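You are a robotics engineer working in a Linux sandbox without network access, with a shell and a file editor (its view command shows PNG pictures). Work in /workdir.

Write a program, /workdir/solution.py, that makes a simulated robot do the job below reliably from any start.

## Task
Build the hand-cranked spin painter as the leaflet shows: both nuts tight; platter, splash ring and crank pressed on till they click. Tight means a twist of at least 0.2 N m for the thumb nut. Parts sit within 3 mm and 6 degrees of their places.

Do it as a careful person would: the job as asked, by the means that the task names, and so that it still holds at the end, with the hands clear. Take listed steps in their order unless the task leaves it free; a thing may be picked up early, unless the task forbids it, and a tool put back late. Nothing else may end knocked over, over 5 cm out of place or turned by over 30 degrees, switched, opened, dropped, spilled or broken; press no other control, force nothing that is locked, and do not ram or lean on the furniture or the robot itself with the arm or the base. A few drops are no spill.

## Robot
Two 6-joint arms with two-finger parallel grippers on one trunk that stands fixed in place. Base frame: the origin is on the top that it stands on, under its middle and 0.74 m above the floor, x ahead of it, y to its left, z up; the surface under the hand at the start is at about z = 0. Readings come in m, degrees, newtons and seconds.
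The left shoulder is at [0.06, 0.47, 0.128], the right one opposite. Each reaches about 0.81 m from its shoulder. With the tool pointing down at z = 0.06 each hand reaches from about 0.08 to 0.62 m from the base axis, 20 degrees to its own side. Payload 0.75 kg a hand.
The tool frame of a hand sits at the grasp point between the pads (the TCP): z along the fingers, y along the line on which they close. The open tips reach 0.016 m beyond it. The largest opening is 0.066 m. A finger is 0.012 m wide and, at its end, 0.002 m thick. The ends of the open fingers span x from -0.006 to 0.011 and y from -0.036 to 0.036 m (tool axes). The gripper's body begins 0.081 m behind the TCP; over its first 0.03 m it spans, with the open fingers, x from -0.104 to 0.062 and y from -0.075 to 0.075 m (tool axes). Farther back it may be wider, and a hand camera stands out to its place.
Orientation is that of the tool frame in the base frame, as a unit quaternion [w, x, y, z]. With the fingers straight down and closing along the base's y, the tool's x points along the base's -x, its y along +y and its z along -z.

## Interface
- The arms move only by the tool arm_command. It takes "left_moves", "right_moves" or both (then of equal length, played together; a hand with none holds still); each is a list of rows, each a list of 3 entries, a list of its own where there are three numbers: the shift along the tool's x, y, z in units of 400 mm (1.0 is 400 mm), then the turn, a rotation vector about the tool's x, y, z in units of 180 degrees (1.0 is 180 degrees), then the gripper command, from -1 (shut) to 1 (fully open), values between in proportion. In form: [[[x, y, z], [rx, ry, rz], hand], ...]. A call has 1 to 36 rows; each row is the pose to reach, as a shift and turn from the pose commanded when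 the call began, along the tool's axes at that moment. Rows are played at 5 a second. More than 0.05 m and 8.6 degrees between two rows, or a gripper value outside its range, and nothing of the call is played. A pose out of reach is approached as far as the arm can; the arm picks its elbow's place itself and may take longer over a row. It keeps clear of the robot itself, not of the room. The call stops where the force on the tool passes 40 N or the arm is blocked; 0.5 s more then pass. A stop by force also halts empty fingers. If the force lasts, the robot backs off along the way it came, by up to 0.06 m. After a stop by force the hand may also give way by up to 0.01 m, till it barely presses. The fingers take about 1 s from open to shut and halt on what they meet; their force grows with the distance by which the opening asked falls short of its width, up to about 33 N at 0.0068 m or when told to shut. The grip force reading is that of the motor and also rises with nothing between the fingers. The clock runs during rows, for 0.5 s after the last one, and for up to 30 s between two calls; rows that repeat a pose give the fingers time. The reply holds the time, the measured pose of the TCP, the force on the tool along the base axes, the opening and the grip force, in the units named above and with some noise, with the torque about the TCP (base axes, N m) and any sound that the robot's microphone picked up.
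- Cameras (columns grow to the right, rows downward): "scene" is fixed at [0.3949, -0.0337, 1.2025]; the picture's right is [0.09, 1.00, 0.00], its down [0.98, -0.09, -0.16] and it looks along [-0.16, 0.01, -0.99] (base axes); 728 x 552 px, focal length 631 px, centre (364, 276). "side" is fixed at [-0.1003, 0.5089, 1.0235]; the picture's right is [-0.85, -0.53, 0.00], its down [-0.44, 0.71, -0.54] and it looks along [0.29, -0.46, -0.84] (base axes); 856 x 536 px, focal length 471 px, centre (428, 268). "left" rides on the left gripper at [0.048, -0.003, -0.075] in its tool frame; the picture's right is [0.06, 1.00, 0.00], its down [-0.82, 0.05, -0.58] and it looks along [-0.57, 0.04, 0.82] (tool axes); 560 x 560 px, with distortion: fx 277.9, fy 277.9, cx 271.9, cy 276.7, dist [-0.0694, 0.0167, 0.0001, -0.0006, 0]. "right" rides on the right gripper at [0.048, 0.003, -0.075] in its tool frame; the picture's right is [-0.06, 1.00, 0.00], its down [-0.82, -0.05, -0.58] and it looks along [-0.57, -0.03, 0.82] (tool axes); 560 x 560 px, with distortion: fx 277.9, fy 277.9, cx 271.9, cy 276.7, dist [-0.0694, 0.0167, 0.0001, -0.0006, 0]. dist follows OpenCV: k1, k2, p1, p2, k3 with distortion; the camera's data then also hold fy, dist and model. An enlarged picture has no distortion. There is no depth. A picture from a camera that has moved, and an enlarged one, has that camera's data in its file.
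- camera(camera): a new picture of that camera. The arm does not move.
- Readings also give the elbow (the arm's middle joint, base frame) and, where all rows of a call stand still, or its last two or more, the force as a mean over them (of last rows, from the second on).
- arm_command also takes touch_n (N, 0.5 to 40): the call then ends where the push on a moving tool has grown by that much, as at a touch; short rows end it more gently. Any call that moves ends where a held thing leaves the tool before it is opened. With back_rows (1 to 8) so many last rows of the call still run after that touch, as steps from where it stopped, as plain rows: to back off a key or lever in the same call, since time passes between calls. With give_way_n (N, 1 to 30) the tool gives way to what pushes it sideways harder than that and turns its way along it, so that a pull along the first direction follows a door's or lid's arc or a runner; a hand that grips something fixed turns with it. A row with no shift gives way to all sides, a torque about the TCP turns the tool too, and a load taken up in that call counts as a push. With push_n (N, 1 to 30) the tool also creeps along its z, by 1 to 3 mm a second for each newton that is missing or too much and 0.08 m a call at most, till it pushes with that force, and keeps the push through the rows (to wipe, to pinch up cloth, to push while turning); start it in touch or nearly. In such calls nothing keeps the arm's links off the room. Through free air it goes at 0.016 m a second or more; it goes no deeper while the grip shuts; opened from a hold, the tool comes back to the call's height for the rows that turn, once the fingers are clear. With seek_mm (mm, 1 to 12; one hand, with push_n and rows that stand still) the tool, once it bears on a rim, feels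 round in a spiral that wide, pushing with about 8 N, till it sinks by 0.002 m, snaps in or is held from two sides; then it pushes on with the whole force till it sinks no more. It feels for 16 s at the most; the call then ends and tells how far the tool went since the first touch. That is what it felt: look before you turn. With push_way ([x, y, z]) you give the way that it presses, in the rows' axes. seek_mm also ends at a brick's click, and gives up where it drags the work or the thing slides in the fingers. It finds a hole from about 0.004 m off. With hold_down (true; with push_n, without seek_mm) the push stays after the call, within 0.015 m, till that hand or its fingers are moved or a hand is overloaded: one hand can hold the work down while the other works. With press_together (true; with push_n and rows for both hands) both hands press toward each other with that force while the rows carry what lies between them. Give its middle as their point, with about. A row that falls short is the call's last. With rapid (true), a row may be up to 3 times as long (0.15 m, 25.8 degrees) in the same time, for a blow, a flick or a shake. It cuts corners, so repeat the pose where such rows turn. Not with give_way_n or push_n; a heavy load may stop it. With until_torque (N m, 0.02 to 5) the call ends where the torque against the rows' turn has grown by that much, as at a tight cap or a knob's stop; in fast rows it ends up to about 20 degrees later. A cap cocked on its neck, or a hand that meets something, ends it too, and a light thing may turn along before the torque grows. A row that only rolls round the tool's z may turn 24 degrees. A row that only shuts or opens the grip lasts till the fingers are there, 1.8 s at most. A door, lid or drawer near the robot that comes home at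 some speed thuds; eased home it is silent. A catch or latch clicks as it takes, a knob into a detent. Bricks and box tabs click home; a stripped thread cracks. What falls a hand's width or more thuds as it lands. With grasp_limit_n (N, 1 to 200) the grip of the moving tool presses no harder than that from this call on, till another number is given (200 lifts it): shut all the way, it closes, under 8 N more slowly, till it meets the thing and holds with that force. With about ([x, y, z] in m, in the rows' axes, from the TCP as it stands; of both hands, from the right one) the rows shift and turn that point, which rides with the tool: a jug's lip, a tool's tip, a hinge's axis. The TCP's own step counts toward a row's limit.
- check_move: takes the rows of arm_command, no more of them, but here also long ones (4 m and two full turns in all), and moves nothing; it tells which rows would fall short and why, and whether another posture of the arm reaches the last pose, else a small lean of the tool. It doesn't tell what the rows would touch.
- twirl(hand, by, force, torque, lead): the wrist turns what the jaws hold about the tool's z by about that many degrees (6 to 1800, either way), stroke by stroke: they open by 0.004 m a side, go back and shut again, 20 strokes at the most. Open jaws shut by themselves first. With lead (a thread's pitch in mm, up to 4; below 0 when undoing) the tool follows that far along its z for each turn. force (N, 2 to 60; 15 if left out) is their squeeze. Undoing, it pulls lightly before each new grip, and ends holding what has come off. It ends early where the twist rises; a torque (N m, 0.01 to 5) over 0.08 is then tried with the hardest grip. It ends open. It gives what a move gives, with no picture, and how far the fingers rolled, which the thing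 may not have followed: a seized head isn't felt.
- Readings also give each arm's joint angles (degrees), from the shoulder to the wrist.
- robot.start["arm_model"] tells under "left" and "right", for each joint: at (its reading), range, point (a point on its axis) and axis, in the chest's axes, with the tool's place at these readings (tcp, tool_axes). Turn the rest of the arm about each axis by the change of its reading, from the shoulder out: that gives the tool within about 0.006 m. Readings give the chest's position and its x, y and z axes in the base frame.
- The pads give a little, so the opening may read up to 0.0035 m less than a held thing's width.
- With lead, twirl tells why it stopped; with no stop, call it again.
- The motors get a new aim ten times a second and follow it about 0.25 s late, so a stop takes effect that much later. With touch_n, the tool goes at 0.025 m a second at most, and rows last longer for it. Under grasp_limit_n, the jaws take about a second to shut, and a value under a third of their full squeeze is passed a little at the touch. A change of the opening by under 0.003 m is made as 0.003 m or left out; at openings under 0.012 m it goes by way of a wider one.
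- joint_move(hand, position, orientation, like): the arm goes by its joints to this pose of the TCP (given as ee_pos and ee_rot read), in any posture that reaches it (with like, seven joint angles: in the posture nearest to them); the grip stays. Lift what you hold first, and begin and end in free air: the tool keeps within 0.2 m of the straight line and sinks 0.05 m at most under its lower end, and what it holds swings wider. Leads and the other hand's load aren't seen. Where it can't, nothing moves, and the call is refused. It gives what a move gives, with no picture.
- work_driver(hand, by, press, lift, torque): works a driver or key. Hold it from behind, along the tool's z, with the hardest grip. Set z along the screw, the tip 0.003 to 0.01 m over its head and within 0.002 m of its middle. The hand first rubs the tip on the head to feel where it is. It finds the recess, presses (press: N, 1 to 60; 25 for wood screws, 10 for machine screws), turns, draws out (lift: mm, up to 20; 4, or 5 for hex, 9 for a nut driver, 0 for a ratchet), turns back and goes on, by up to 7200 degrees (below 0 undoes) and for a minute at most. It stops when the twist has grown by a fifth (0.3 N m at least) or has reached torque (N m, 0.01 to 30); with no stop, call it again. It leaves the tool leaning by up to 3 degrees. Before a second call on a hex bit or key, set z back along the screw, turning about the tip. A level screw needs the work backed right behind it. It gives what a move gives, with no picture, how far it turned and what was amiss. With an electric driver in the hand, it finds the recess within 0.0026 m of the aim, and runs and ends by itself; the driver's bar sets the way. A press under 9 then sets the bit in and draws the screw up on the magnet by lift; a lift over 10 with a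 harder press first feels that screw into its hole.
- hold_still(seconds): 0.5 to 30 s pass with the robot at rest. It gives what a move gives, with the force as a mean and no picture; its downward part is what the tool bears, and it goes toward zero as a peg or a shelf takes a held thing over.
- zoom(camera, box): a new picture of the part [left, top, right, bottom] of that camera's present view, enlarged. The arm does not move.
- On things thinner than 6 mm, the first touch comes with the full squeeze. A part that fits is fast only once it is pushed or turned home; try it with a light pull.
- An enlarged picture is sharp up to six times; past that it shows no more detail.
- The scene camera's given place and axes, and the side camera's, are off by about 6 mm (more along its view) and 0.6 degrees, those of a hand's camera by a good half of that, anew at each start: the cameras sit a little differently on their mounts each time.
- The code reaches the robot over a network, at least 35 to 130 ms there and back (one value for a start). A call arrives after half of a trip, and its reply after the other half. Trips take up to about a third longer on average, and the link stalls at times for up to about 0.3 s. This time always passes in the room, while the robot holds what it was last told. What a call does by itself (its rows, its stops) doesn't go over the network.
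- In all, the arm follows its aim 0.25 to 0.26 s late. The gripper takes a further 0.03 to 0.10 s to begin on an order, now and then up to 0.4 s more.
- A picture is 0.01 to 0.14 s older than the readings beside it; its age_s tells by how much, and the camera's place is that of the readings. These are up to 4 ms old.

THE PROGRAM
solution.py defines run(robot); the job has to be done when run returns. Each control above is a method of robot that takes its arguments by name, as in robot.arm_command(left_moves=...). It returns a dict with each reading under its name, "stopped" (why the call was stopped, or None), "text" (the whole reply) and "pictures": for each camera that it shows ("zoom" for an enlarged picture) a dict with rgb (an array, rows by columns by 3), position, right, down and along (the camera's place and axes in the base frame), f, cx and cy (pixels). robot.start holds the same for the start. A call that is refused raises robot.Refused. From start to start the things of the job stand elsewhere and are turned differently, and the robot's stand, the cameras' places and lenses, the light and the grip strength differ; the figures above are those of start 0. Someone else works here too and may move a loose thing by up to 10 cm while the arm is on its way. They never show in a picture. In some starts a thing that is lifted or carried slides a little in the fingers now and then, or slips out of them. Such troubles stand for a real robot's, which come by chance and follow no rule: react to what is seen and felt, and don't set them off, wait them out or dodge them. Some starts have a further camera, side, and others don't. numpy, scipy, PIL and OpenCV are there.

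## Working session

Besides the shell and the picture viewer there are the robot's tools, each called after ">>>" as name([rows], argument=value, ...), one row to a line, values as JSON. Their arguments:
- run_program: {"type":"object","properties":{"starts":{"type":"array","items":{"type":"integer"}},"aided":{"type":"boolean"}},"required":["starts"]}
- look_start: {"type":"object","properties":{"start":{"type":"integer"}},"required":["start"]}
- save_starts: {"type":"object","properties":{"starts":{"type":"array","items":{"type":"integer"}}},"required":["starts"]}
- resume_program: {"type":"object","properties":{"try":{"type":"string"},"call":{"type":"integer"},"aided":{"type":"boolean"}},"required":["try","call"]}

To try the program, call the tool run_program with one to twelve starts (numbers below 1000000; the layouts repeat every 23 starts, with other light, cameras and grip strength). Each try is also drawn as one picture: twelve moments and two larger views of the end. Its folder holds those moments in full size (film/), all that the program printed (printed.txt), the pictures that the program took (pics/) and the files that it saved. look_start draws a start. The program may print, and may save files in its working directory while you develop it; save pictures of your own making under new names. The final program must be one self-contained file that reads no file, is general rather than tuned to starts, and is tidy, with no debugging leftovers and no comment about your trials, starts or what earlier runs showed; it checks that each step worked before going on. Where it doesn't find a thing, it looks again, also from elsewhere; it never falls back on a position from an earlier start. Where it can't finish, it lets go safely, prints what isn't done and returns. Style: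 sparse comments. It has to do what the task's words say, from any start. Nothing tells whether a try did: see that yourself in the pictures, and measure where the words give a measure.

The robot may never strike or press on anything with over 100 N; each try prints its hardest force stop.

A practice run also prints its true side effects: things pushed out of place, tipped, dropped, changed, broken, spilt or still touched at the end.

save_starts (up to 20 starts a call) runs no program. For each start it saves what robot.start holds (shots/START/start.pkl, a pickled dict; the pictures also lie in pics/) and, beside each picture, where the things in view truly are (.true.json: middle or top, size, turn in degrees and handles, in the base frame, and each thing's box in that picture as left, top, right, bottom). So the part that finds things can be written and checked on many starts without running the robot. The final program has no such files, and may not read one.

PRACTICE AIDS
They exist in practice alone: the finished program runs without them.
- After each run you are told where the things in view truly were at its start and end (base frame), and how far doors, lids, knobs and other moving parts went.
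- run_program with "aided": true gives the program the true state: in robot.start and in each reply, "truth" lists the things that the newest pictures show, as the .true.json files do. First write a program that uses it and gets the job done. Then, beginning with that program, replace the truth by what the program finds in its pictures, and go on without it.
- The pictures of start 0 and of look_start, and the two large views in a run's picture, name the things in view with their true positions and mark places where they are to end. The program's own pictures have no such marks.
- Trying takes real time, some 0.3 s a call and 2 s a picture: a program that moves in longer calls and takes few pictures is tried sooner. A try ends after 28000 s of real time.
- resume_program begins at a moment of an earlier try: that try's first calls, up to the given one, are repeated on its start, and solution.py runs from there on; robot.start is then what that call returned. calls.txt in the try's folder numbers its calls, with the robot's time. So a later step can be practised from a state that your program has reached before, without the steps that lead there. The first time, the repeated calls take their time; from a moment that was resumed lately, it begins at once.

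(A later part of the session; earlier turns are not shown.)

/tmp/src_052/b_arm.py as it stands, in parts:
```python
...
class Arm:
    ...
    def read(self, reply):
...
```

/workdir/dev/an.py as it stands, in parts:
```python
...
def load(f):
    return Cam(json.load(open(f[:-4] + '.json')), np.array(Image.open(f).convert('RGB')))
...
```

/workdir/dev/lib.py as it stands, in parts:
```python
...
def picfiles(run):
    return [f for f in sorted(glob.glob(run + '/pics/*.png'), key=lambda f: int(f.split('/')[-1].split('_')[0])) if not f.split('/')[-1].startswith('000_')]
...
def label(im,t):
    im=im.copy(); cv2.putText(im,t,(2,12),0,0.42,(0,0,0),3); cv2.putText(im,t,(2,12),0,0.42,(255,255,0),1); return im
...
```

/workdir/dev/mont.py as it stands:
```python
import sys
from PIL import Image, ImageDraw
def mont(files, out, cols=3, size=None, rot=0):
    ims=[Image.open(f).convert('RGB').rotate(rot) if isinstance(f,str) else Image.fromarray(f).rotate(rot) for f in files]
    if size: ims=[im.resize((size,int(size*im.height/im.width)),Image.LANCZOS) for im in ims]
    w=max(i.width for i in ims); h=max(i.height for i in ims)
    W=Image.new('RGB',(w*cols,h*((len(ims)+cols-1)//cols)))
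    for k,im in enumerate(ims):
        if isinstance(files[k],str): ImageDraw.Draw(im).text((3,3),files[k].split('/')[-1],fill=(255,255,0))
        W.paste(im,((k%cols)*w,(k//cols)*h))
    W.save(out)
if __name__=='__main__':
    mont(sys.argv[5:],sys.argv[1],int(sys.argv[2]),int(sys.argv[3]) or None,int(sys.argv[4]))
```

>>> run_program(starts=[73,75,77,80,92,93])

```text
start 73: the program ran to its end; ended at 2704 s after 2217 calls; force stops 1, the hardest at 80 N; side effects: none; picture: runs/052_start73/film.png
truly, at the start (base frame, m): spinner base middle [0.274, 0.018, 0.038], turned -88.0 degrees; axle collar middle [0.198, -0.331, 0.004], turned -39.0 degrees; axle collar middle [0.176, -0.178, 0.004], turned -29.0 degrees; axle collar middle [0.133, -0.172, 0.004], turned 82.0 degrees; large gear middle [0.305, -0.239, 0.026], turned -79.0 degrees; medium gear middle [0.35, -0.476, 0.013], turned -99.0 degrees; small gear middle [0.103, -0.002, 0.03], turned -9.0 degrees; bridge plate middle [0.418, 0.014, 0.02], turned -89.0 degrees; long spacer middle [0.66, -0.281, 0.018], turned 45.0 degrees; washer middle [0.489, -0.027, 0.014], turned -97.0 degrees; long spacer middle [0.093, -0.119, 0.018], turned -71.0 degrees; washer middle [0.483, -0.079, 0.014], turned -97.0 degrees; splash tub middle [0.289, 0.306, 0.028], turned -83.0 degrees; small blank canvas middle [0.459, 0.42, 0.009], turned -21.0 degrees; thumb nut middle [0.549, 0.271, 0.007], turned 31.0 degrees; thumb nut middle [0.128, 0.058, 0.007], turned -80.0 degrees
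truly, at the end (base frame, m): spinner base middle [0.268, 0.023, 0.038], turned -86.0 degrees; large gear middle [0.273, -0.044, 0.052], turned -59.0 degrees; medium gear middle [0.267, 0.036, 0.039], turned -19.0 degrees; bridge plate middle [0.268, 0.023, 0.061], turned -86.0 degrees; washer middle [0.259, 0.168, 0.062], turned -139.0 degrees; long spacer middle [0.258, 0.168, 0.035], turned -34.0 degrees; washer middle [0.279, -0.122, 0.062], turned -155.0 degrees; splash tub middle [0.263, 0.083, 0.089], turned 27.0 degrees; small blank canvas middle [0.459, 0.42, 0.009], turned -21.0 degrees; thumb nut middle [0.278, -0.122, 0.07], turned -63.0 degrees; thumb nut middle [0.258, 0.168, 0.069], turned -11.0 degrees; platter middle [0.265, 0.082, 0.089], turned -86.0 degrees; splash ring middle [0.262, 0.079, 0.126], turned 17.0 degrees; crank middle [0.274, -0.061, 0.083], turned -86.0 degrees; measuring cup middle [0.355, 0.608, 0.024], turned -90.0 degrees; flower strainer middle [0.44, 0.64, 0.027], turned -90.0 degrees
axle collar: the part slipped out of the fingers
axle collar: the axle collar lies otherwise than it had seemed
large gear: the part slipped out of the fingers
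long spacer: the long spacer was not where it had been seen
long spacer: the arm did not get where it was sent
thumb nut: the part slipped out of the fingers
thumb nut: the thumb nut lies otherwise than it had seemed
thumb nut: the part slipped out of the fingers
thumb nut: the thumb nut lies otherwise than it had seemed
splash tub: the part slipped out of the fingers
splash tub: the splash tub lies otherwise than it had seemed
platter: the part slipped out of the fingers
platter: the platter lies otherwise than it had seemed
small blank canvas: the small blank canvas was not where it had been seen
small blank canvas: the small blank canvas was not where it had been seen
small blank canvas: the small blank canvas lies otherwise than it had seemed
small blank canvas: the small blank canvas lies otherwise than it had seemed
small blank canvas: the small blank canvas lies otherwise than it had seemed
small blank canvas: the small blank canvas was not where it had been seen
small blank canvas: the small blank canvas lies otherwise than it had seemed
small blank canvas: the small blank canvas was not where it had been seen
GAVE UP 15
splash ring: the part slipped out of the fingers
splash ring: the splash ring was not where it had been seen
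splash ring: the splash ring was not where it had been seen
splash ring: the splash ring was not where it had been seen
splash ring: the splash ring was not where it had been seen
splash ring: the splash ring was not where it had been seen
splash ring: the splash ring was not where it had been seen
splash ring: the splash ring was not where it had been seen
GAVE UP 16
done 2701.7 4838

start 75: the program ran to its end; ended at 295 s after 255 calls; force stops 0; side effects: spin spindle is still touched; picture: runs/052_start75/film.png
truly, at the start (base frame, m): spinner base middle [0.282, 0.01, 0.038], turned -92.0 degrees; axle collar middle [0.039, -0.33, 0.004], turned 96.0 degrees; axle collar middle [0.273, -0.247, 0.004], turned 27.0 degrees; axle collar middle [0.521, -0.466, 0.004], turned -157.0 degrees; large gear middle [0.588, -0.304, 0.026], turned 134.0 degrees; medium gear middle [0.404, -0.393, 0.013], turned 0.0 degrees; small gear middle [0.178, -0.202, 0.03], turned -93.0 degrees; bridge plate middle [0.418, 0.033, 0.02], turned -90.0 degrees; long spacer middle [0.318, -0.224, 0.018], turned -164.0 degrees; washer middle [0.488, -0.113, 0.014], turned -79.0 degrees; long spacer middle [0.309, -0.298, 0.018], turned -129.0 degrees; washer middle [0.498, -0.164, 0.014], turned -79.0 degrees; splash tub middle [0.212, 0.284, 0.028], turned -106.0 degrees; small blank canvas middle [0.343, 0.493, 0.009], turned -29.0 degrees; thumb nut middle [0.106, 0.05, 0.007], turned -9.0 degrees; thumb nut middle [0.5, 0.121, 0.007], turned 31.0 degrees
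truly, at the end (base frame, m): spinner base middle [0.282, 0.01, 0.038], turned -92.0 degrees; axle collar middle [0.28, -0.058, 0.022], turned 48.0 degrees; axle collar middle [0.282, 0.023, 0.022], turned 55.0 degrees; axle collar middle [0.284, 0.068, 0.022], turned -84.0 degrees; large gear middle [0.588, -0.304, 0.026], turned 134.0 degrees; medium gear middle [0.404, -0.393, 0.013], turned 0.0 degrees; small gear middle [0.183, -0.198, 0.03], turned -57.0 degrees; bridge plate middle [0.418, 0.033, 0.02], turned -90.0 degrees; long spacer middle [0.318, -0.224, 0.018], turned -164.0 degrees; washer middle [0.488, -0.113, 0.014], turned -79.0 degrees; long spacer middle [0.309, -0.298, 0.018], turned -129.0 degrees; washer middle [0.498, -0.164, 0.014], turned -79.0 degrees; splash tub middle [0.212, 0.284, 0.028], turned -106.0 degrees; small blank canvas middle [0.343, 0.493, 0.009], turned -29.0 degrees; thumb nut middle [0.106, 0.05, 0.007], turned -9.0 degrees; thumb nut middle [0.5, 0.121, 0.007], turned 31.0 degrees
small gear: the part slipped out of the fingers
small gear: the small gear has left the fingers
small gear: the small gear has left the fingers
small gear: the small gear has left the fingers
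small gear: the small gear has left the fingers
small gear: the small gear has left the fingers
small gear: the small gear has left the fingers
small gear: the small gear has left the fingers
GAVE UP 3
The hand could not be taken clear.
3 me} could not be fitted")
<run_path>.Failed: the small gear could not be fitted

start 77: the program ran to its end; ended at 2367 s after 1679 calls; force stops 0; side effects: none; picture: runs/052_start77/film.png
truly, at the start (base frame, m): spinner base middle [0.301, -0.001, 0.038], turned -88.0 degrees; axle collar middle [0.182, -0.285, 0.004], turned -173.0 degrees; axle collar middle [0.199, -0.126, 0.004], turned 129.0 degrees; axle collar middle [0.199, -0.064, 0.004], turned 72.0 degrees; large gear middle [0.443, -0.272, 0.026], turned -89.0 degrees; medium gear middle [0.367, -0.404, 0.013], turned 62.0 degrees; small gear middle [0.451, -0.44, 0.03], turned 66.0 degrees; bridge plate middle [0.41, 0.02, 0.02], turned -90.0 degrees; long spacer middle [0.114, -0.006, 0.018], turned -1.0 degrees; washer middle [0.491, -0.079, 0.014], turned -99.0 degrees; long spacer middle [0.164, -0.375, 0.018], turned 156.0 degrees; washer middle [0.482, -0.13, 0.014], turned -99.0 degrees; splash tub middle [0.105, 0.175, 0.028], turned -170.0 degrees; small blank canvas middle [0.383, 0.418, 0.009], turned 72.0 degrees; thumb nut middle [0.481, 0.015, 0.007], turned -50.0 degrees; thumb nut middle [0.576, 0.314, 0.007], turned -98.0 degrees
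truly, at the end (base frame, m): spinner base middle [0.295, 0.004, 0.038], turned -87.0 degrees; large gear middle [0.298, -0.062, 0.052], turned -50.0 degrees; bridge plate middle [0.294, 0.004, 0.061], turned -87.0 degrees; long spacer middle [0.286, 0.15, 0.035], turned 33.0 degrees; splash tub middle [0.291, 0.064, 0.089], turned 108.0 degrees; small blank canvas middle [0.383, 0.418, 0.009], turned 72.0 degrees; thumb nut middle [0.303, -0.14, 0.069], turned -78.0 degrees; thumb nut middle [0.286, 0.149, 0.069], turned -28.0 degrees; platter middle [0.271, 0.074, 0.083], turned 3.0 degrees; splash ring middle [0.436, 0.273, 0.012], turned 90.0 degrees; crank middle [0.293, -0.263, 0.01], turned -78.0 degrees; measuring cup middle [0.355, 0.608, 0.024], turned -90.0 degrees; flower strainer middle [0.44, 0.64, 0.027], turned -90.0 degrees; yellow spout cap middle [0.287, 0.638, 0.012], turned 90.0 degrees; purple spout cap middle [0.235, 0.638, 0.012], turned 90.0 degrees; blue spout cap middle [0.287, 0.69, 0.012], turned 90.0 degrees
axle collar: the part slipped out of the fingers
long spacer: the long spacer has left the fingers
thumb nut: the thumb nut has left the fingers
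thumb nut: the part slipped out of the fingers
thumb nut: the thumb nut lies otherwise than it had seemed
thumb nut: a pose is out of reach
thumb nut: the part slipped out of the fingers
thumb nut: the thumb nut lies otherwise than it had seemed
splash tub: the part slipped out of the fingers
platter: the part slipped out of the fingers
platter: the platter was not where it had been seen
platter: the place of the platter is not seen
platter: the place of the platter is not seen
platter: the place of the platter is not seen
platter: the place of the platter is not seen
platter: the place of the platter is not seen
platter: the place of the platter is not seen
GAVE UP 14
14 .name} could not be fitted")
<run_path>.Failed: the platter could not be fitted

start 80: the program ran to its end; ended at 1926 s after 1583 calls; force stops 0; side effects: none; picture: runs/052_start80/film.png
truly, at the start (base frame, m): spinner base middle [0.293, 0.002, 0.038], turned -85.0 degrees; axle collar middle [0.132, -0.023, 0.004], turned -166.0 degrees; axle collar middle [0.293, -0.45, 0.004], turned 138.0 degrees; axle collar middle [0.425, -0.401, 0.004], turned 165.0 degrees; large gear middle [0.428, -0.276, 0.026], turned 176.0 degrees; medium gear middle [0.176, -0.25, 0.013], turned -180.0 degrees; small gear middle [0.659, -0.232, 0.03], turned 9.0 degrees; bridge plate middle [0.418, 0.011, 0.02], turned -90.0 degrees; long spacer middle [0.318, -0.377, 0.018], turned 42.0 degrees; washer middle [0.481, -0.052, 0.014], turned -84.0 degrees; long spacer middle [0.486, -0.475, 0.018], turned 106.0 degrees; washer middle [0.486, -0.103, 0.014], turned -84.0 degrees; splash tub middle [0.217, 0.29, 0.028], turned -67.0 degrees; small blank canvas middle [0.238, 0.554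, 0.009], turned 179.0 degrees; thumb nut middle [0.499, 0.072, 0.007], turned -55.0 degrees; thumb nut middle [0.525, 0.399, 0.007], turned -11.0 degrees
truly, at the end (base frame, m): spinner base middle [0.283, 0.002, 0.038], turned -90.0 degrees; axle collar middle [0.282, 0.061, 0.022], turned -138.0 degrees; axle collar middle [0.283, -0.065, 0.022], turned -160.0 degrees; axle collar middle [0.283, 0.015, 0.022], turned -147.0 degrees; large gear middle [0.283, -0.065, 0.052], turned -180.0 degrees; medium gear middle [0.282, 0.015, 0.039], turned -112.0 degrees; bridge plate middle [0.282, 0.002, 0.061], turned -89.0 degrees; long spacer middle [0.284, -0.143, 0.035], turned 71.0 degrees; washer middle [0.284, -0.143, 0.062], turned -38.0 degrees; long spacer middle [0.282, 0.147, 0.035], turned -83.0 degrees; splash tub middle [0.281, 0.062, 0.089], turned 168.0 degrees; small blank canvas middle [0.282, 0.061, 0.1], turned 91.0 degrees; thumb nut middle [0.281, 0.147, 0.069], turned -107.0 degrees; thumb nut middle [0.284, -0.143, 0.069], turned 160.0 degrees; platter middle [0.282, 0.061, 0.089], turned 1.0 degrees; splash ring middle [0.281, 0.062, 0.122], turned 28.0 degrees
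medium gear: the part slipped out of the fingers
long spacer: the part slipped out of the fingers
thumb nut: the thumb nut has left the fingers
thumb nut: the part slipped out of the fingers
splash tub: the part slipped out of the fingers
platter: the part slipped out of the fingers
platter: the part slipped out of the fingers
platter: the platter lies otherwise than it had seemed
splash ring: the splash ring has left the fingers
crank: the crank is not seen in the fingers
crank: the part slipped out of the fingers
done 1924.8 3171

start 92: the program ran to its end; ended at 2051 s after 1789 calls; force stops 0; side effects: none; picture: runs/052_start92/film.png
truly, at the start (base frame, m): spinner base middle [0.251, 0.03, 0.038], turned -91.0 degrees; axle collar middle [0.311, -0.302, 0.004], turned -151.0 degrees; axle collar middle [0.07, -0.038, 0.004], turned 64.0 degrees; axle collar middle [0.166, -0.306, 0.004], turned 166.0 degrees; large gear middle [0.402, -0.424, 0.026], turned -46.0 degrees; medium gear middle [0.0, -0.155, 0.013], turned 2.0 degrees; small gear middle [0.18, -0.247, 0.03], turned 178.0 degrees; bridge plate middle [0.36, 0.02, 0.02], turned -90.0 degrees; long spacer middle [0.109, -0.153, 0.018], turned 59.0 degrees; washer middle [0.425, -0.066, 0.014], turned -85.0 degrees; long spacer middle [0.285, -0.439, 0.018], turned 59.0 degrees; washer middle [0.43, -0.118, 0.014], turned -85.0 degrees; splash tub middle [0.283, 0.274, 0.028], turned -90.0 degrees; small blank canvas middle [0.057, 0.279, 0.009], turned -160.0 degrees; thumb nut middle [0.426, -0.181, 0.007], turned 162.0 degrees; thumb nut middle [0.438, 0.118, 0.007], turned 62.0 degrees
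truly, at the end (base frame, m): spinner base middle [0.249, 0.03, 0.038], turned -90.0 degrees; large gear middle [0.248, -0.037, 0.052], turned 36.0 degrees; medium gear middle [0.249, 0.043, 0.039], turned -8.0 degrees; small gear middle [0.249, 0.089, 0.056], turned -150.0 degrees; bridge plate middle [0.248, 0.03, 0.062], turned -90.0 degrees; long spacer middle [0.249, 0.175, 0.036], turned 80.0 degrees; washer middle [0.249, 0.175, 0.062], turned -134.0 degrees; washer middle [0.288, -0.104, 0.019], turned -43.0 degrees; splash tub middle [0.283, 0.274, 0.028], turned -90.0 degrees; small blank canvas middle [0.057, 0.279, 0.009], turned -160.0 degrees; thumb nut middle [0.118, -0.089, 0.013], turned -63.0 degrees; thumb nut middle [0.437, 0.12, 0.007], turned 62.0 degrees; platter middle [0.275, 0.48, 0.013], turned 42.0 degrees; splash ring middle [0.542, 0.325, 0.012], turned 160.0 degrees; crank middle [0.391, -0.258, 0.01], turned 13.0 degrees; bridge rest middle [0.36, 0.02, 0.006], turned -90.0 degrees
small gear: the part slipped out of the fingers
long spacer: the long spacer was not where it had been seen
long spacer: the long spacer was not where it had been seen
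washer: the part slipped out of the fingers
washer: the washer is not found
washer: the washer is not found
washer: the washer is not found
washer: the washer was not where it had been seen
washer: the washer is not found
washer: the washer was not where it had been seen
washer: the washer is not found
GAVE UP 10
thumb nut: the thumb nut has left the fingers
thumb nut: the part slipped out of the fingers
thumb nut: the thumb nut lies otherwise than it had seemed
thumb nut: the thumb nut has left the fingers
thumb nut: the thumb nut has left the fingers
thumb nut: the thumb nut has left the fingers
thumb nut: the thumb nut has left the fingers
thumb nut: the thumb nut has left the fingers
GAVE UP 11
The hand could not be taken clear.
thumb nut: the part slipped out of the fingers
thumb nut: the thumb nut has left the fingers
thumb nut: the thumb nut has left the fingers
thumb nut: the thumb nut has left the fingers
thumb nut: the thumb nut has left the fingers
thumb nut: the thumb nut has left the fingers
thumb nut: the thumb nut has left the fingers
thumb nut: the thumb nut has left the fingers
GAVE UP 12
The hand could not be taken clear.
splash tub: the part slipped out of the fingers
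splash tub: the thumb nut has left the fingers
splash tub: the thumb nut has left the fingers
splash tub: the thumb nut has left the fingers
splash tub: the thumb nut has left the fingers
splash tub: the thumb nut has left the fingers
splash tub: the thumb nut has left the fingers
splash tub: the thumb nut has left the fingers
GAVE UP 13
The hand could not be taken clear.
13 me} could not be fitted")
<run_path>.Failed: the splash tub could not be fitted

start 93: the program ran to its end; ended at 2216 s after 1502 calls; force stops 0; side effects: none; picture: runs/052_start93/film.png
truly, at the start (base frame, m): spinner base middle [0.304, 0.041, 0.038], turned -91.0 degrees; axle collar middle [0.163, -0.239, 0.004], turned 23.0 degrees; axle collar middle [0.256, -0.245, 0.004], turned -104.0 degrees; axle collar middle [0.105, -0.321, 0.004], turned 96.0 degrees; large gear middle [0.373, -0.226, 0.026], turned -90.0 degrees; medium gear middle [0.446, -0.415, 0.013], turned 97.0 degrees; small gear middle [0.221, -0.163, 0.03], turned 21.0 degrees; bridge plate middle [0.411, 0.012, 0.02], turned -89.0 degrees; long spacer middle [0.126, -0.062, 0.018], turned 134.0 degrees; washer middle [0.492, 0.01, 0.014], turned -86.0 degrees; long spacer middle [0.279, -0.475, 0.018], turned 134.0 degrees; washer middle [0.496, -0.042, 0.014], turned -86.0 degrees; splash tub middle [0.272, 0.311, 0.028], turned -90.0 degrees; small blank canvas middle [0.142, 0.104, 0.009], turned 60.0 degrees; thumb nut middle [0.48, 0.084, 0.007], turned -100.0 degrees; thumb nut middle [0.162, 0.036, 0.007], turned -52.0 degrees
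truly, at the end (base frame, m): 
axle collar: the part slipped out of the fingers
medium gear: the part slipped out of the fingers
thumb nut: the part slipped out of the fingers
thumb nut: the thumb nut has left the fingers
splash tub: the splash tub has left the fingers
platter: the part slipped out of the fingers
platter: the platter lies otherwise than it had seemed
platter: the platter was not where it had been seen
platter: the platter lies otherwise than it had seemed
platter: the platter was not where it had been seen
platter: the platter was not where it had been seen
platter: the platter was not where it had been seen
platter: the platter lies otherwise than it had seemed
GAVE UP 14
14 .name} could not be fitted")
<run_path>.Failed: the platter could not be fitted
```

```bash
cd /workdir/runs; cat ../dev/sm.sh; grep -n "INJECT\|TROUBLE\|====\|stopped\|hardest" 052_start73/dbg.txt | cut -c1-220 | head -80
```

```text
#!/bin/bash
# sm.sh RUN from to pattern
awk -v a=${2:-0} -v b=${3:-99999} '$1>=a && $1<=b' /workdir/runs/$1/dbg.txt | grep -v "   fit " | grep -E "${4:-====|TROUBLE|GAVE|INJECT|plan |inspect|stopped|heard}" | sed 's/ \[[-0-9. ]*\] \[[-0-9. ]*\]$//' | cut -c1-${5:-150}
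1:   0 INJECT plan {1: 18, 5: 15, 12: 15, 16: 18, 13: 17, 11: 10, 14: 8} ['scene', 'right', 'left', 'side']
84:  69 ==== seat 0 axle collar real 151 clock 94.1
136: 113 ==== seat 1 axle collar real 207 clock 156.8
155: 130 INJECT slip axle collar [271.8 30.2 75.8 | 2.3 tilt 0.8] 0.0
156: 130 TROUBLE the part slipped out of the fingers 
254: 226 ==== seat 2 axle collar real 397 clock 281.8
296: 231 TROUBLE the axle collar lies otherwise than it had seemed 
347: 290 ==== seat 3 small gear real 524 clock 356.5
392: 328 ==== seat 4 medium gear real 570 clock 393.4
473: 398 ==== seat 5 large gear real 678 clock 469.9
493: 417 INJECT slip large gear [277.9 -51.1 67.9 | 11.2 tilt 0.1] 0.0
494: 417 TROUBLE the part slipped out of the fingers 
574: 500 ==== seat 6 long spacer real 849 clock 570.2
628: 547 ==== seat 7 long spacer real 900 clock 616.0
654: 553 TROUBLE the long spacer was not where it had been seen 
660: 575    [arm_command] stopped in row 19 (right hand): the force on the tool passed its limit at 80 N (the readings are from after the stop); the commanded pose is now the measured one
661: 575 TROUBLE the arm did not get where it was sent 
753: 654 ==== seat 8 bridge plate real 1151 clock 763.6
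829: 716 ==== seat 9 washer real 1269 clock 821.2
886: 759 ==== seat 10 washer real 1349 clock 858.0
952: 811 ==== seat 11 thumb nut real 1458 clock 912.1
972: 829 INJECT slip thumb nut [182.5 77.7 98.9 | 50.2 tilt 0.4] 0.0
973: 829 TROUBLE the part slipped out of the fingers 
1102: 983    [arm_command] stopped in row 12 (left hand): the torque grew by the amount asked; the commanded pose is now the measured one
1253:1055 INJECT flipped [80.6 -90.7 13.3 | 120.0 tilt 180.0]
1254:1055 ==== seat 12 thumb nut real 2101 clock 1266.6
1281:1061 TROUBLE the thumb nut lies otherwise than it had seemed 
1316:1093 INJECT slip thumb nut [320.1 -278.0 141.8 | -77.0 tilt 102.4] 0.0
1317:1093 TROUBLE the part slipped out of the fingers 
1345:1118 TROUBLE the thumb nut lies otherwise than it had seemed 
1492:1262    [arm_command] stopped in row 8 (right hand): the torque grew by the amount asked; the commanded pose is now the measured one
1505:1281 ==== seat 13 splash tub real 2744 clock 1628.4
1532:1303 INJECT slip splash tub [267.4 79.7 92.0 | 17.7 tilt 0.1] 0.0
1533:1303 TROUBLE the part slipped out of the fingers 
1558:1350 TROUBLE the splash tub lies otherwise than it had seemed 
1625:1425 ==== seat 14 platter real 3023 clock 1781.8
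1643:1443 INJECT slip platter [149.1 183.9 102.6 | 51.6 tilt 0.3] 0.0
1644:1443 TROUBLE the part slipped out of the fingers 
1729:1477 TROUBLE the platter lies otherwise than it had seemed 
1987:1565 ==== seat 15 small blank canvas real 3469 clock 2022.5
1999:1570 TROUBLE the small blank canvas was not where it had been seen 
2129:1594 TROUBLE the small blank canvas was not where it had been seen 
2150:1688 TROUBLE the small blank canvas lies otherwise than it had seemed 
2222:1709 TROUBLE the small blank canvas lies otherwise than it had seemed 
2246:1732 TROUBLE the small blank canvas lies otherwise than it had seemed 
2384:1790 TROUBLE the small blank canvas was not where it had been seen 
2404:1884 TROUBLE the small blank canvas lies otherwise than it had seemed 
2419:1904 TROUBLE the small blank canvas was not where it had been seen 
2421:1906 ==== seat 16 splash ring real 4184 clock 2363.9
2443:1926 INJECT slip splash ring [266.1 79.3 132.5 | 18.2 tilt 0.8] 0.0
2444:1926 TROUBLE the part slipped out of the fingers 
2453:1951 TROUBLE the splash ring was not where it had been seen 
2462:1973 TROUBLE the splash ring was not where it had been seen 
2471:1995 TROUBLE the splash ring was not where it had been seen 
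2480:2017 TROUBLE the splash ring was not where it had been seen 
2496:2039 TROUBLE the splash ring was not where it had been seen 
2512:2061 TROUBLE the splash ring was not where it had been seen 
2521:2083 TROUBLE the splash ring was not where it had been seen 
2523:2084 ==== seat 17 crank real 4528 clock 2554.7
```

```bash
cd /workdir/runs; awk '/==== seat 3/{p=1} p' 052_start75/dbg.txt | cut -c1-220 | head -60
```

```text
 202 ==== seat 3 small gear real 320 clock 231.1
 202 plan small gear [176.9 -200.4 0.0 | -3.2 tilt 0.0] direct right 1.1 0.4 0.6 [ 68.  -5. 137.  -3.  37.  14.] [ 66.  45.  53.   4.  72. -22.]
 204       fit 117 track pic 61 (0.17 0.69 0.00 | 0.00 0.00 0.00) 0.73
 205       fit 118 sight pic 62 (-0.30 -0.74 0.00 | 0.00 0.00 0.00) 0.83
 205 sight (-0.30 -0.74 0.00 | 0.00 0.00 0.00) 0.83
 207       fit 119 recognise pic 63 (-0.24 0.17 0.00 | 0.00 0.00 -0.39) 0.62
 207       fit 120 recognise pic 63 (0.01 0.00 -0.02 | 0.00 0.00 -0.06) 0.62
 207 inspect small gear [176.7 -200.2 0.0 | -3.6 tilt 0.0] 0.62 0.93 
 208    approach [-2.59  0.6  47.02] [0.4 0.6 2.6]
 209    approach [-0.68  3.4  27.21] [-0.1  1.   2.1]
 210    approach [ 0.87  2.89 17.18] [0.3 1.1 1.7]
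 211    approach [0.62 1.7  8.74] [-0.5  1.2  2.8]
 212    approach [0.08 0.38 5.34] [1.2 0.8 2.8]
 213    approach [0.03 0.25 2.43] [-0.8  0.3  2.4]
 214    approach [ 0.19 -0.37  0.63] [0.3 0.6 2.5]
 215 grasp width 0.0187 0.019899999999999998 33.0
 217       fit 121 feel pic 64 (0.50 0.87 -0.26 | 0.24 -0.22 0.15) 0.65
 217 feel small gear (-0.95 0.05 0.42 | 0.03 -0.33 -0.15) 0.65 width 0.0187
 217    carry (101.75 267.62 2.63 | 1.42 0.26 31.87)
 219       fit 122 feel pic 65 (0.02 -0.03 -0.17 | -0.18 -0.03 -0.31) 0.68
 219 feel small gear (0.07 -0.02 0.16 | 0.09 0.18 0.30) 0.68 width 0.0187
 219    carry (0.07 1.43 -10.25 | -0.70 0.38 0.38)
 220       fit 123 track pic 66 (-0.14 0.00 0.00 | 0.00 0.00 -0.32) 0.68
 221    approach [-0.2   1.42 23.01] [-2.2 -7.3 -0.4]
 224 INJECT slip small gear [280.1 72.0 63.4 | 27.9 tilt 0.8] 0.0065
 224 TROUBLE the part slipped out of the fingers 
 227    carry (-103.76 -273.01 -69.79 | -0.86 0.53 -1.51)
 228 TROUBLE the small gear has left the fingers 
 230    carry (-2.57 -6.72 -34.00 | -1.49 0.51 0.01)
 231 TROUBLE the small gear has left the fingers 
 233    carry (-3.93 -8.05 -32.99 | -1.55 0.82 -0.31)
 234 TROUBLE the small gear has left the fingers 
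 236    carry (-2.43 -6.22 -32.51 | -1.14 0.43 -0.48)
 237 TROUBLE the small gear has left the fingers 
 239    carry (-0.80 -5.70 -34.08 | -0.95 0.53 0.01)
 240 TROUBLE the small gear has left the fingers 
 242    carry (-0.88 -6.54 -32.64 | -1.29 0.48 -0.57)
 243 TROUBLE the small gear has left the fingers 
 245    carry (-1.49 -4.44 -32.89 | -1.00 0.41 0.04)
 246 TROUBLE the small gear has left the fingers 
 246 GAVE UP
 248    carry (-2.30 -7.22 -32.57 | -1.10 0.38 -0.02)
 251    carry (-3.24 -6.39 -30.47 | -0.79 0.59 -0.11)
 254    carry (-3.61 -7.08 -30.73 | -0.82 0.69 -0.04)
 255 Traceback (most recent call last):
  File "solution.py", line 2363, in run
    try: ws.persist(SEATS[k])
         ~~~~~~~~~~^^^^^^^^^^
  File "solution.py", line 2227, in persist
    raise Failed(f"the {seat.kind.name} could not be fitted")
<run_path>.Failed: the small gear could not be fitted
```

```bash
cd /workdir/runs; awk '/==== seat 11/{p=1} p' 052_start92/dbg.txt | grep -v "   fit \|approach" | cut -c1-200 | head -60
```

```text
1518 ==== seat 11 thumb nut real 2845 clock 1653.8
1518 plan thumb nut [435.7 120.4 0.0 | 4.8 tilt 0.0] direct left 3.7 2.2 1.5 [-44.  37.  75.   0.  64. 129.] [ -59.    4.  114.    0.   58. -120.]
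1521 sight (-0.31 0.22 0.00 | 0.00 0.00 -0.00) 0.63
1523 inspect thumb nut [435.1 120.1 -1.2 | 17.1 tilt 0.0] 0.78 1.00 
1531 grasp width 0.0258 0.026000000000000002 33.1
1534 INJECT slip thumb nut [437.3 119.1 32.5 | 17.3 tilt 1.4] 0.0
1536 TROUBLE the thumb nut has left the fingers 
1539 find_work (-0.34 0.23 0.00 | 0.00 0.00 0.04) 0.58 0.58
1554 plan thumb nut [424.1 -179.4 0.0 | -5.1 tilt 0.0] relay [80.0 90.0 0.0 | 60.0 tilt 0.0] right 1.7 0.1 0.0 [ 39.  31.  86.  -3.  64. -44.] [88. 51. 50. -2. 81. 29.]
1556 inspect thumb nut [424.6 -179.6 0.0 | -3.4 tilt 0.0] 0.69 0.54 
1563 grasp width 0.0247 0.026000000000000002 33.1
1565 feel thumb nut (1.01 0.12 -0.03 | 0.50 0.35 6.43) 0.75 width 0.0241
1565    carry (-345.97 272.13 -6.14 | 1.39 -1.61 -20.57)
1566    [arm_command] heard: thud | stopped in row 5 (right hand): the held thing left the tool; the commanded pose is now the measured one
1566 TROUBLE the part slipped out of the fingers 
1571 find_work (-0.03 0.03 0.00 | 0.00 0.00 0.01) 0.57 0.57
1586 plan thumb nut [440.8 -193.1 0.0 | 0.4 tilt 0.0] relay [80.0 90.0 0.0 | 30.0 tilt 0.0] right 3.0 1.4 0.1 [  37.   31.   86.   -3.   64. -143.] [88. 50. 50. -2. 80. 59.]
1588 inspect thumb nut [441.0 -193.3 13.3 | -151.5 tilt 180.0] 0.66 0.71 
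1588 TROUBLE the thumb nut lies otherwise than it had seemed 
1591 find_work (-0.02 -0.02 0.00 | 0.00 0.00 -0.02) 0.57 0.57
1606 plan thumb nut [441.0 -193.3 13.3 | 118.5 tilt 180.0] relay [425.0 -330.0 13.1 | 0.0 tilt 90.0] right 39.1 12.0 7.5 [ 56.  33.  98. -62.  64. 125.] [ 32.   8. 137. -93.  20. -63.]
1608 inspect thumb nut [441.3 -193.8 13.8 | 118.2 tilt 180.0] 0.71 0.67 
1615 grasp width 0.0258 0.026000000000000002 32.9
1617 feel thumb nut (0.18 0.10 0.39 | 0.09 -0.09 -0.21) 0.66 width 0.0258
1617    carry (-17.74 -137.04 -5.05 | 109.52 -32.33 -110.60)
1619 feel thumb nut (0.05 0.01 -0.05 | 0.06 0.19 -0.05) 0.73 width 0.0258
1619    carry (2.84 -3.01 -0.93 | -0.11 0.12 -0.34)
1624    lower [-0.5  -0.27  1.43] [ 0.4 -0.5  2.6]
1625    lower [ 0.49 -0.28  1.36] [-3.  -0.7  7.4]
1627 plan thumb nut [425.5 -330.3 13.1 | -90.0 tilt 90.0] relay [110.0 -90.0 0.0 | 45.0 tilt 0.0] right 21.5 7.4 12.5 [ 16.  47.  66.   7. 107.  16.] [103.  12. 137. -96.  41. 141.]
1629 inspect thumb nut [423.9 -325.3 13.1 | -87.0 tilt 90.0] 0.67 0.92 
1638 grasp width 0.0241 0.026000000000000002 32.8
1640 feel thumb nut (-0.27 -0.00 0.24 | -0.82 0.04 -1.48) 0.82 width 0.0241
1640    carry (-316.62 235.47 -27.32 | 37.52 -84.83 30.77)
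1642 feel thumb nut (-0.11 -0.02 0.19 | -1.14 -0.24 -1.02) 0.83 width 0.0241
1642    carry (3.29 1.82 2.58 | 0.12 -0.15 -1.64)
1646    lower [ 0.33 -0.23  0.21] [ 1.7 -4.   2.6]
1648 plan thumb nut [110.3 -90.2 0.0 | -105.0 tilt 0.0] direct left 1.5 0.1 1.5 [-86.  50.  50.  -0.  76. -13.] [-59.   4. 114.   0.  58.  30.]
1652 sight (-0.28 0.95 0.00 | 0.00 0.00 0.00) 0.59
1654 inspect thumb nut [109.2 -90.4 0.0 | -99.2 tilt 0.0] 0.66 1.00 
1662 grasp width 0.0241 0.026000000000000002 32.9
1664 feel thumb nut (-1.47 0.31 -0.60 | -0.18 0.70 0.00) 0.78 width 0.0241
1664    carry (137.33 274.27 53.78 | -0.55 0.05 -21.43)
1666 feel thumb nut (-0.05 0.03 0.07 | -0.17 0.08 0.09) 0.77 width 0.0241
1666    carry (-1.17 -0.86 -0.09 | -0.44 -0.00 0.75)
1684    lower [-0.69 -0.23  5.14] [-3.1  3.6 -0.7]
1685    lower [-0.33 -1.01  4.21] [ 0.5 -1.8  6.2]
1686 feel thumb nut (-0.02 -0.02 -0.03 | 0.06 -0.00 0.05) 0.77 width 0.0241
1686 peck [0. 0.] (-0.34 -1.03 12.74 | 0.53 0.02 -0.76) -0.1 [ 0.5 -1.8  6.2]
1689 feel thumb nut (-0.06 0.01 0.05 | 0.02 -0.12 0.00) 0.76 width 0.0241
1706    lower [-0.58  1.44  4.36] [ 2.9 -2.7  4.2]
1707 feel thumb nut (-0.01 -0.02 -0.06 | 0.10 -0.06 0.13) 0.76 width 0.0241
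1707 peck [0.   0.25] (-0.60 1.68 12.93 | -0.18 -0.11 -1.03) -0.0 [ 2.9 -2.7  4.2]
1710    lower [0.07 0.12 4.17] [-1.   2.5  3.8]
1711    lower [0.17 0.01 4.18] [-3.4  6.2  6.3]
1712 feel thumb nut (-0.07 0.05 -0.03 | -0.30 -0.27 -0.02) 0.77 width 0.0241
1712 peckW [-2.95  1.05] (-2.73 0.99 12.71 | -0.15 -0.44 -0.10) -0.2 [-3.4  6.2  6.3]
1715 feel thumb nut (-0.02 -0.03 0.03 | 0.20 0.01 0.02) 0.79 width 0.0241
1721    lower [0.02 0.11 5.03] [-1.2 -1.4  1.6]
1722    lower [-0.25  0.09  3.33] [-0.7 -1.   1.8]
```

```bash
cd /workdir/runs; awk '$1>=547 && $1<=620' 052_start73/dbg.txt | grep -v "   fit \|approach" | cut -c1-220 | head -30; sed -n 2,83p 052_start73/dbg.txt | grep -v "   fit " | cut -c1-150; ../dev/sm.sh 052_start73 1560 2090 "" 200 | grep -v "approach\|lower" | head -70
```

```text
 547 check long spacer (-0.93 0.85 -0.53 | 0.00 0.00 0.00) 0.73 1.00 excess -0.5
 547 ==== seat 7 long spacer real 900 clock 616.0
 547 plan long spacer [659.5 -284.7 0.0 | 0.0 tilt 0.0] direct right 4.9 3.1 1.8 [ 14.  51.  48.  11.  64. -37.] [ 57.   7. 118.   3.  34. -10.]
 551 sight (0.11 0.20 0.00 | 0.00 0.00 0.00) 0.72
 553 inspect long spacer [656.5 -291.4 -0.5 | 0.0 tilt 0.0] 0.03 0.00 
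 553 TROUBLE the long spacer was not where it had been seen 
 556 find_work (0.20 0.24 0.00 | 0.00 0.00 -0.08) 0.68 0.68
 571 plan long spacer [696.0 -331.5 0.0 | 0.0 tilt 0.0] direct right 5.1 3.3 1.8 [12. 56. 39.  1. 65. -6.] [ 52.   9. 115.  19.  41. -56.]
 574 sight (0.05 0.19 0.00 | 0.00 0.00 0.00) 0.70
 575    [arm_command] stopped in row 19 (right hand): the force on the tool passed its limit at 80 N (the readings are from after the stop); the commanded pose is now the measured one
 575 TROUBLE the arm did not get where it was sent 
 580 find_work (-0.21 -0.11 0.00 | 0.00 0.00 0.01) 0.69 0.69
 595 plan long spacer [696.0 -331.5 0.0 | 0.0 tilt 0.0] direct right 6.6 4.9 1.8 [ 10.  55.  41.   7.  65. 155.] [59. 31. 81. -1. 88. -6.]
 598 sight (-0.02 0.01 0.00 | 0.00 0.00 0.00) 0.69
 602 inspect long spacer [696.6 -331.0 1.7 | 0.0 tilt 0.1] 0.87 1.00 
 609 grasp width 0.02 0.022 33.3
 611 feel long spacer (-0.55 0.76 0.46 | -0.11 0.11 -0.00) 0.83 width 0.02
 611    carry (-420.87 200.89 51.00 | 0.12 0.05 -148.23)
 614 feel long spacer (-0.02 0.06 -0.04 | -0.12 -0.04 0.00) 0.80 width 0.02
 614    carry (-0.25 -0.53 -1.72 | -0.17 0.14 0.17)
  69 bridge plate [418.0 10.8 12.0 | -89.6 tilt 0.0] 1.53
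  69 splash ring [440.9 279.0 0.0 | 0.0 tilt 0.0] 1.43
  69 base [273.9 15.1 0.0 | -88.0 tilt 0.0] 1.17
  69 splash tub [289.1 303.0 0.0 | 0.0 tilt 0.0] 1.39
  69 small blank canvas [460.2 417.2 0.0 | 69.3 tilt 0.0] 1.46
  69 platter [97.7 207.0 0.0 | 16.3 tilt 0.0] 1.33
  69 crank [498.8 -334.5 12.0 | 120.1 tilt 90.0] 1.18
  69 large gear [304.9 -241.9 0.0 | 2.1 tilt 0.0] 1.12
  69 washer [488.6 -30.8 13.0 | 0.0 tilt 0.0] 1.48
  69 washer [482.6 -82.4 13.0 | 0.0 tilt 0.0] 1.46
  69 medium gear [348.9 -478.7 0.0 | 6.1 tilt 0.0] 1.16
  69 thumb nut [127.7 55.8 0.0 | -3.9 tilt 0.0] 1.35
  69 thumb nut [548.9 267.3 0.0 | -0.0 tilt 0.0] 1.33
  69 axle collar [175.9 -180.4 0.0 | 0.0 tilt 0.0] 1.38
  69 long spacer [92.8 -121.9 0.0 | 0.0 tilt 0.0] 1.33
  69 axle collar [133.0 -175.0 0.0 | 0.0 tilt 0.0] 1.29
  69 axle collar [197.6 -333.9 0.0 | 0.0 tilt 0.0] 1.2
  69 small gear [102.9 -5.5 0.0 | -8.9 tilt 0.0] 1.08
  69 washer rest [484.7 -56.7 0.0 | 83.0 tilt 0.0] 0.69
  69 long spacer [659.5 -284.8 0.0 | 0.0 tilt 0.0] 0.84
  69 small blank canvas [196.7 333.9 0.0 | 9.0 tilt 0.0] 0.42
  69 bridge rest [418.0 10.8 0.0 | -89.6 tilt 0.0] 9.0
1560    [arm_command] heard: snap
1565 ==== seat 15 small blank canvas real 3469 clock 2022.5
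1565 plan small blank canvas [460.3 417.2 0.0 | 69.3 tilt 0.0] direct left 19.8 10.7 9.1
1570 inspect small blank canvas [460.3 417.2 0.0 | 69.3 tilt 0.0] 0.00 0.00 
1570 TROUBLE the small blank canvas was not where it had been seen 
1588 plan small blank canvas [460.2 417.3 0.0 | 69.3 tilt 0.0] direct left 22.1 12.8 9.3
1594 inspect small blank canvas [460.2 417.3 0.0 | 69.3 tilt 0.0] 0.00 0.00 
1594 TROUBLE the small blank canvas was not where it had been seen 
1683 plan small blank canvas [250.9 163.0 54.3 | 3.2 tilt 3.8] direct left 3.9 2.9 1.0
1688 inspect small blank canvas [274.8 162.4 19.9 | 10.8 tilt 10.0] 0.89 0.00 perched True
1688 TROUBLE the small blank canvas lies otherwise than it had seemed 
1709 inspect small blank canvas [267.6 168.2 82.7 | 3.0 tilt 9.8] 0.71 0.38 perched True
1709 TROUBLE the small blank canvas lies otherwise than it had seemed 
1727 plan small blank canvas [267.6 168.2 82.7 | 3.0 tilt 9.8] direct left 1.1 0.4 0.8
1732 inspect small blank canvas [260.6 152.1 0.0 | 3.9 tilt 0.0] 0.98 0.00 
1732 TROUBLE the small blank canvas lies otherwise than it had seemed 
1783 plan small blank canvas [280.2 -43.3 74.4 | 2.6 tilt 29.0] direct right 2.7 0.4 2.3
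1790 inspect small blank canvas [275.1 -34.0 89.9 | 3.9 tilt 5.9] 0.58 0.58 perched False
1790 TROUBLE the small blank canvas was not where it had been seen 
1879 plan small blank canvas [250.6 162.9 54.9 | 3.0 tilt 4.1] direct left 6.1 5.0 1.1
1884 inspect small blank canvas [275.1 164.1 18.4 | 7.4 tilt 4.9] 0.90 0.00 perched True
1884 TROUBLE the small blank canvas lies otherwise than it had seemed 
1904 inspect small blank canvas [274.7 162.0 16.4 | 3.0 tilt 9.8] 0.66 0.00 perched False
1904 TROUBLE the small blank canvas was not where it had been seen 
1904 GAVE UP
1906 ==== seat 16 splash ring real 4184 clock 2363.9
1906 plan splash ring [440.8 279.0 0.0 | 0.0 tilt 0.0] direct left 1.2 0.0 1.2
1911 inspect splash ring [441.0 277.8 0.0 | 0.0 tilt 0.0] 0.78 0.97 
1926 INJECT slip splash ring [266.1 79.3 132.5 | 18.2 tilt 0.8] 0.0
1926 TROUBLE the part slipped out of the fingers 
1949 plan splash ring [263.3 78.5 114.6 | 3.6 tilt 4.6] direct left 1.7 0.4 1.3
1951 inspect splash ring [263.2 78.1 114.3 | 3.6 tilt 4.7] 0.78 1.00 perched True
1951 TROUBLE the splash ring was not where it had been seen 
1971 plan splash ring [263.0 78.4 114.2 | 3.6 tilt 4.6] direct left 1.8 0.1 1.7
1973 inspect splash ring [262.7 77.8 114.2 | 3.6 tilt 4.8] 0.75 1.00 perched True
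1973 TROUBLE the splash ring was not where it had been seen 
1993 plan splash ring [262.2 78.6 114.5 | 3.7 tilt 4.6] direct left 1.9 0.1 1.8
1995 inspect splash ring [262.6 77.8 114.4 | 3.7 tilt 4.6] 0.74 1.00 perched True
1995 TROUBLE the splash ring was not where it had been seen 
2015 plan splash ring [262.3 77.9 114.6 | 3.7 tilt 4.6] direct left 2.0 0.2 1.8
2017 inspect splash ring [262.3 77.5 114.5 | 3.7 tilt 4.7] 0.73 1.00 perched True
2017 TROUBLE the splash ring was not where it had been seen 
2037 plan splash ring [263.2 78.5 114.5 | 3.7 tilt 4.6] direct left 2.5 0.2 2.3
2039 inspect splash ring [262.4 77.5 114.3 | 3.7 tilt 4.7] 0.70 1.00 perched True
2039 TROUBLE the splash ring was not where it had been seen 
2059 plan splash ring [262.9 77.6 114.3 | 3.7 tilt 4.6] direct left 2.8 0.3 2.5
2061 inspect splash ring [262.5 77.4 114.7 | 3.7 tilt 4.6] 0.68 1.00 perched True
2061 TROUBLE the splash ring was not where it had been seen 
2081 plan splash ring [262.8 78.3 114.2 | 3.7 tilt 4.6] direct left 3.3 0.1 3.2
2083 inspect splash ring [262.4 77.8 114.0 | 3.6 tilt 4.8] 0.75 1.00 perched True
2083 TROUBLE the splash ring was not where it had been seen 
2083 GAVE UP
2084 ==== seat 17 crank real 4528 clock 2554.7
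2084 plan crank [498.9 -334.5 12.0 | 120.9 tilt 90.0] relay [365.0 -240.0 12.0 | 0.0 tilt 90.0] right 20.8 0.6 0.1
2086 inspect crank [499.0 -334.3 12.0 | 121.5 tilt 90.0] 0.62 0.60 
```

```bash
cd /workdir/dev; cat > /tmp/v2.py <<'E'
import sys
exec(open('/workdir/dev/lib.py').read())
# v2.py RUN call call ... : plain pictures of these calls
run=sys.argv[1]; d='/workdir/runs/'+run; log=pickle.load(open(d+'/log.pkl','rb'))[1]; files=picfiles(d)
calls=[i+1 for i,(n,_,_) in enumerate(log) if n in('camera','zoom')]; files=files[len(files)-len(calls):]
ims=[]
for c in map(int,sys.argv[2:]):
    k=min(range(len(calls)),key=lambda k:abs(calls[k]-c)); im=np.array(Image.open(files[k]).convert('RGB'))
    s=520/max(im.shape[:2]); im=cv2.resize(im,None,fx=s,fy=s,interpolation=cv2.INTER_AREA); pad=np.zeros((520,520,3),np.uint8); pad[:im.shape[0],:im.shape[1]]=im
    ims.append(label(pad,'%d %s'%(calls[k],log[calls[k]-1][1]['camera'])))
mont(ims,'/workdir/v/f.png',min(3,len(ims)))
E
export PYTHONPATH=.:$PYTHONPATH; python /tmp/v2.py 052_start73 581 582 553 602 1570 1594
python - <<'E'
import pickle,numpy as np
np.set_printoptions(precision=3,suppress=True,linewidth=200)
log=pickle.load(open('/workdir/runs/052_start73/log.pkl','rb'))[1]
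for i in (572,573,574,575,576):
    n,kw,r=log[i]; print(i+1,n,len(kw.get('right_moves',[])),r.get('right_ee_pos'),r.get('right_joint angles'),r.get('right_force'),r.get('right_elbow'))
E
grep -n "^1565 plan\|^1588 plan" /workdir/runs/052_start73/dbg.txt
```

```text
573 camera 0 None None None None
574 zoom 0 None None None None
575 arm_command 19 [0.6789, -0.3297, 0.0883] [12.6, 49.3, 0.0, 41.2, 0.6, 69.5, -4.5] [0.4, -0.1, 2.8] [0.3199, -0.4121, 0.279]
576 joint_move 0 [0.6793, -0.3298, 0.0908] [12.6, 49.2, 0.0, 40.9, 0.7, 69.7, -4.7] [2.6, 1.0, -0.8] [0.3199, -0.4121, 0.279]
577 arm_command 4 [0.6791, -0.3298, 0.0938] [12.6, 49.2, 0.0, 40.4, 0.7, 70.2, -4.7] [-5.0, -1.4, -1.9] [0.3199, -0.4121, 0.279]
1988:1565 plan small blank canvas [460.3 417.2 0.0 | 69.3 tilt 0.0] direct left 19.8 10.7 9.1 [ -27.   25.  108.   50.   65. -125.] [-53.   3. 119. -41.  33.  66.]
2001:1588 plan small blank canvas [460.2 417.3 0.0 | 69.3 tilt 0.0] direct left 22.1 12.8 9.3 [ -27.   25.  108.   50.   64. -125.] [ -80.   16.  100.   47.   68. -104.]
```

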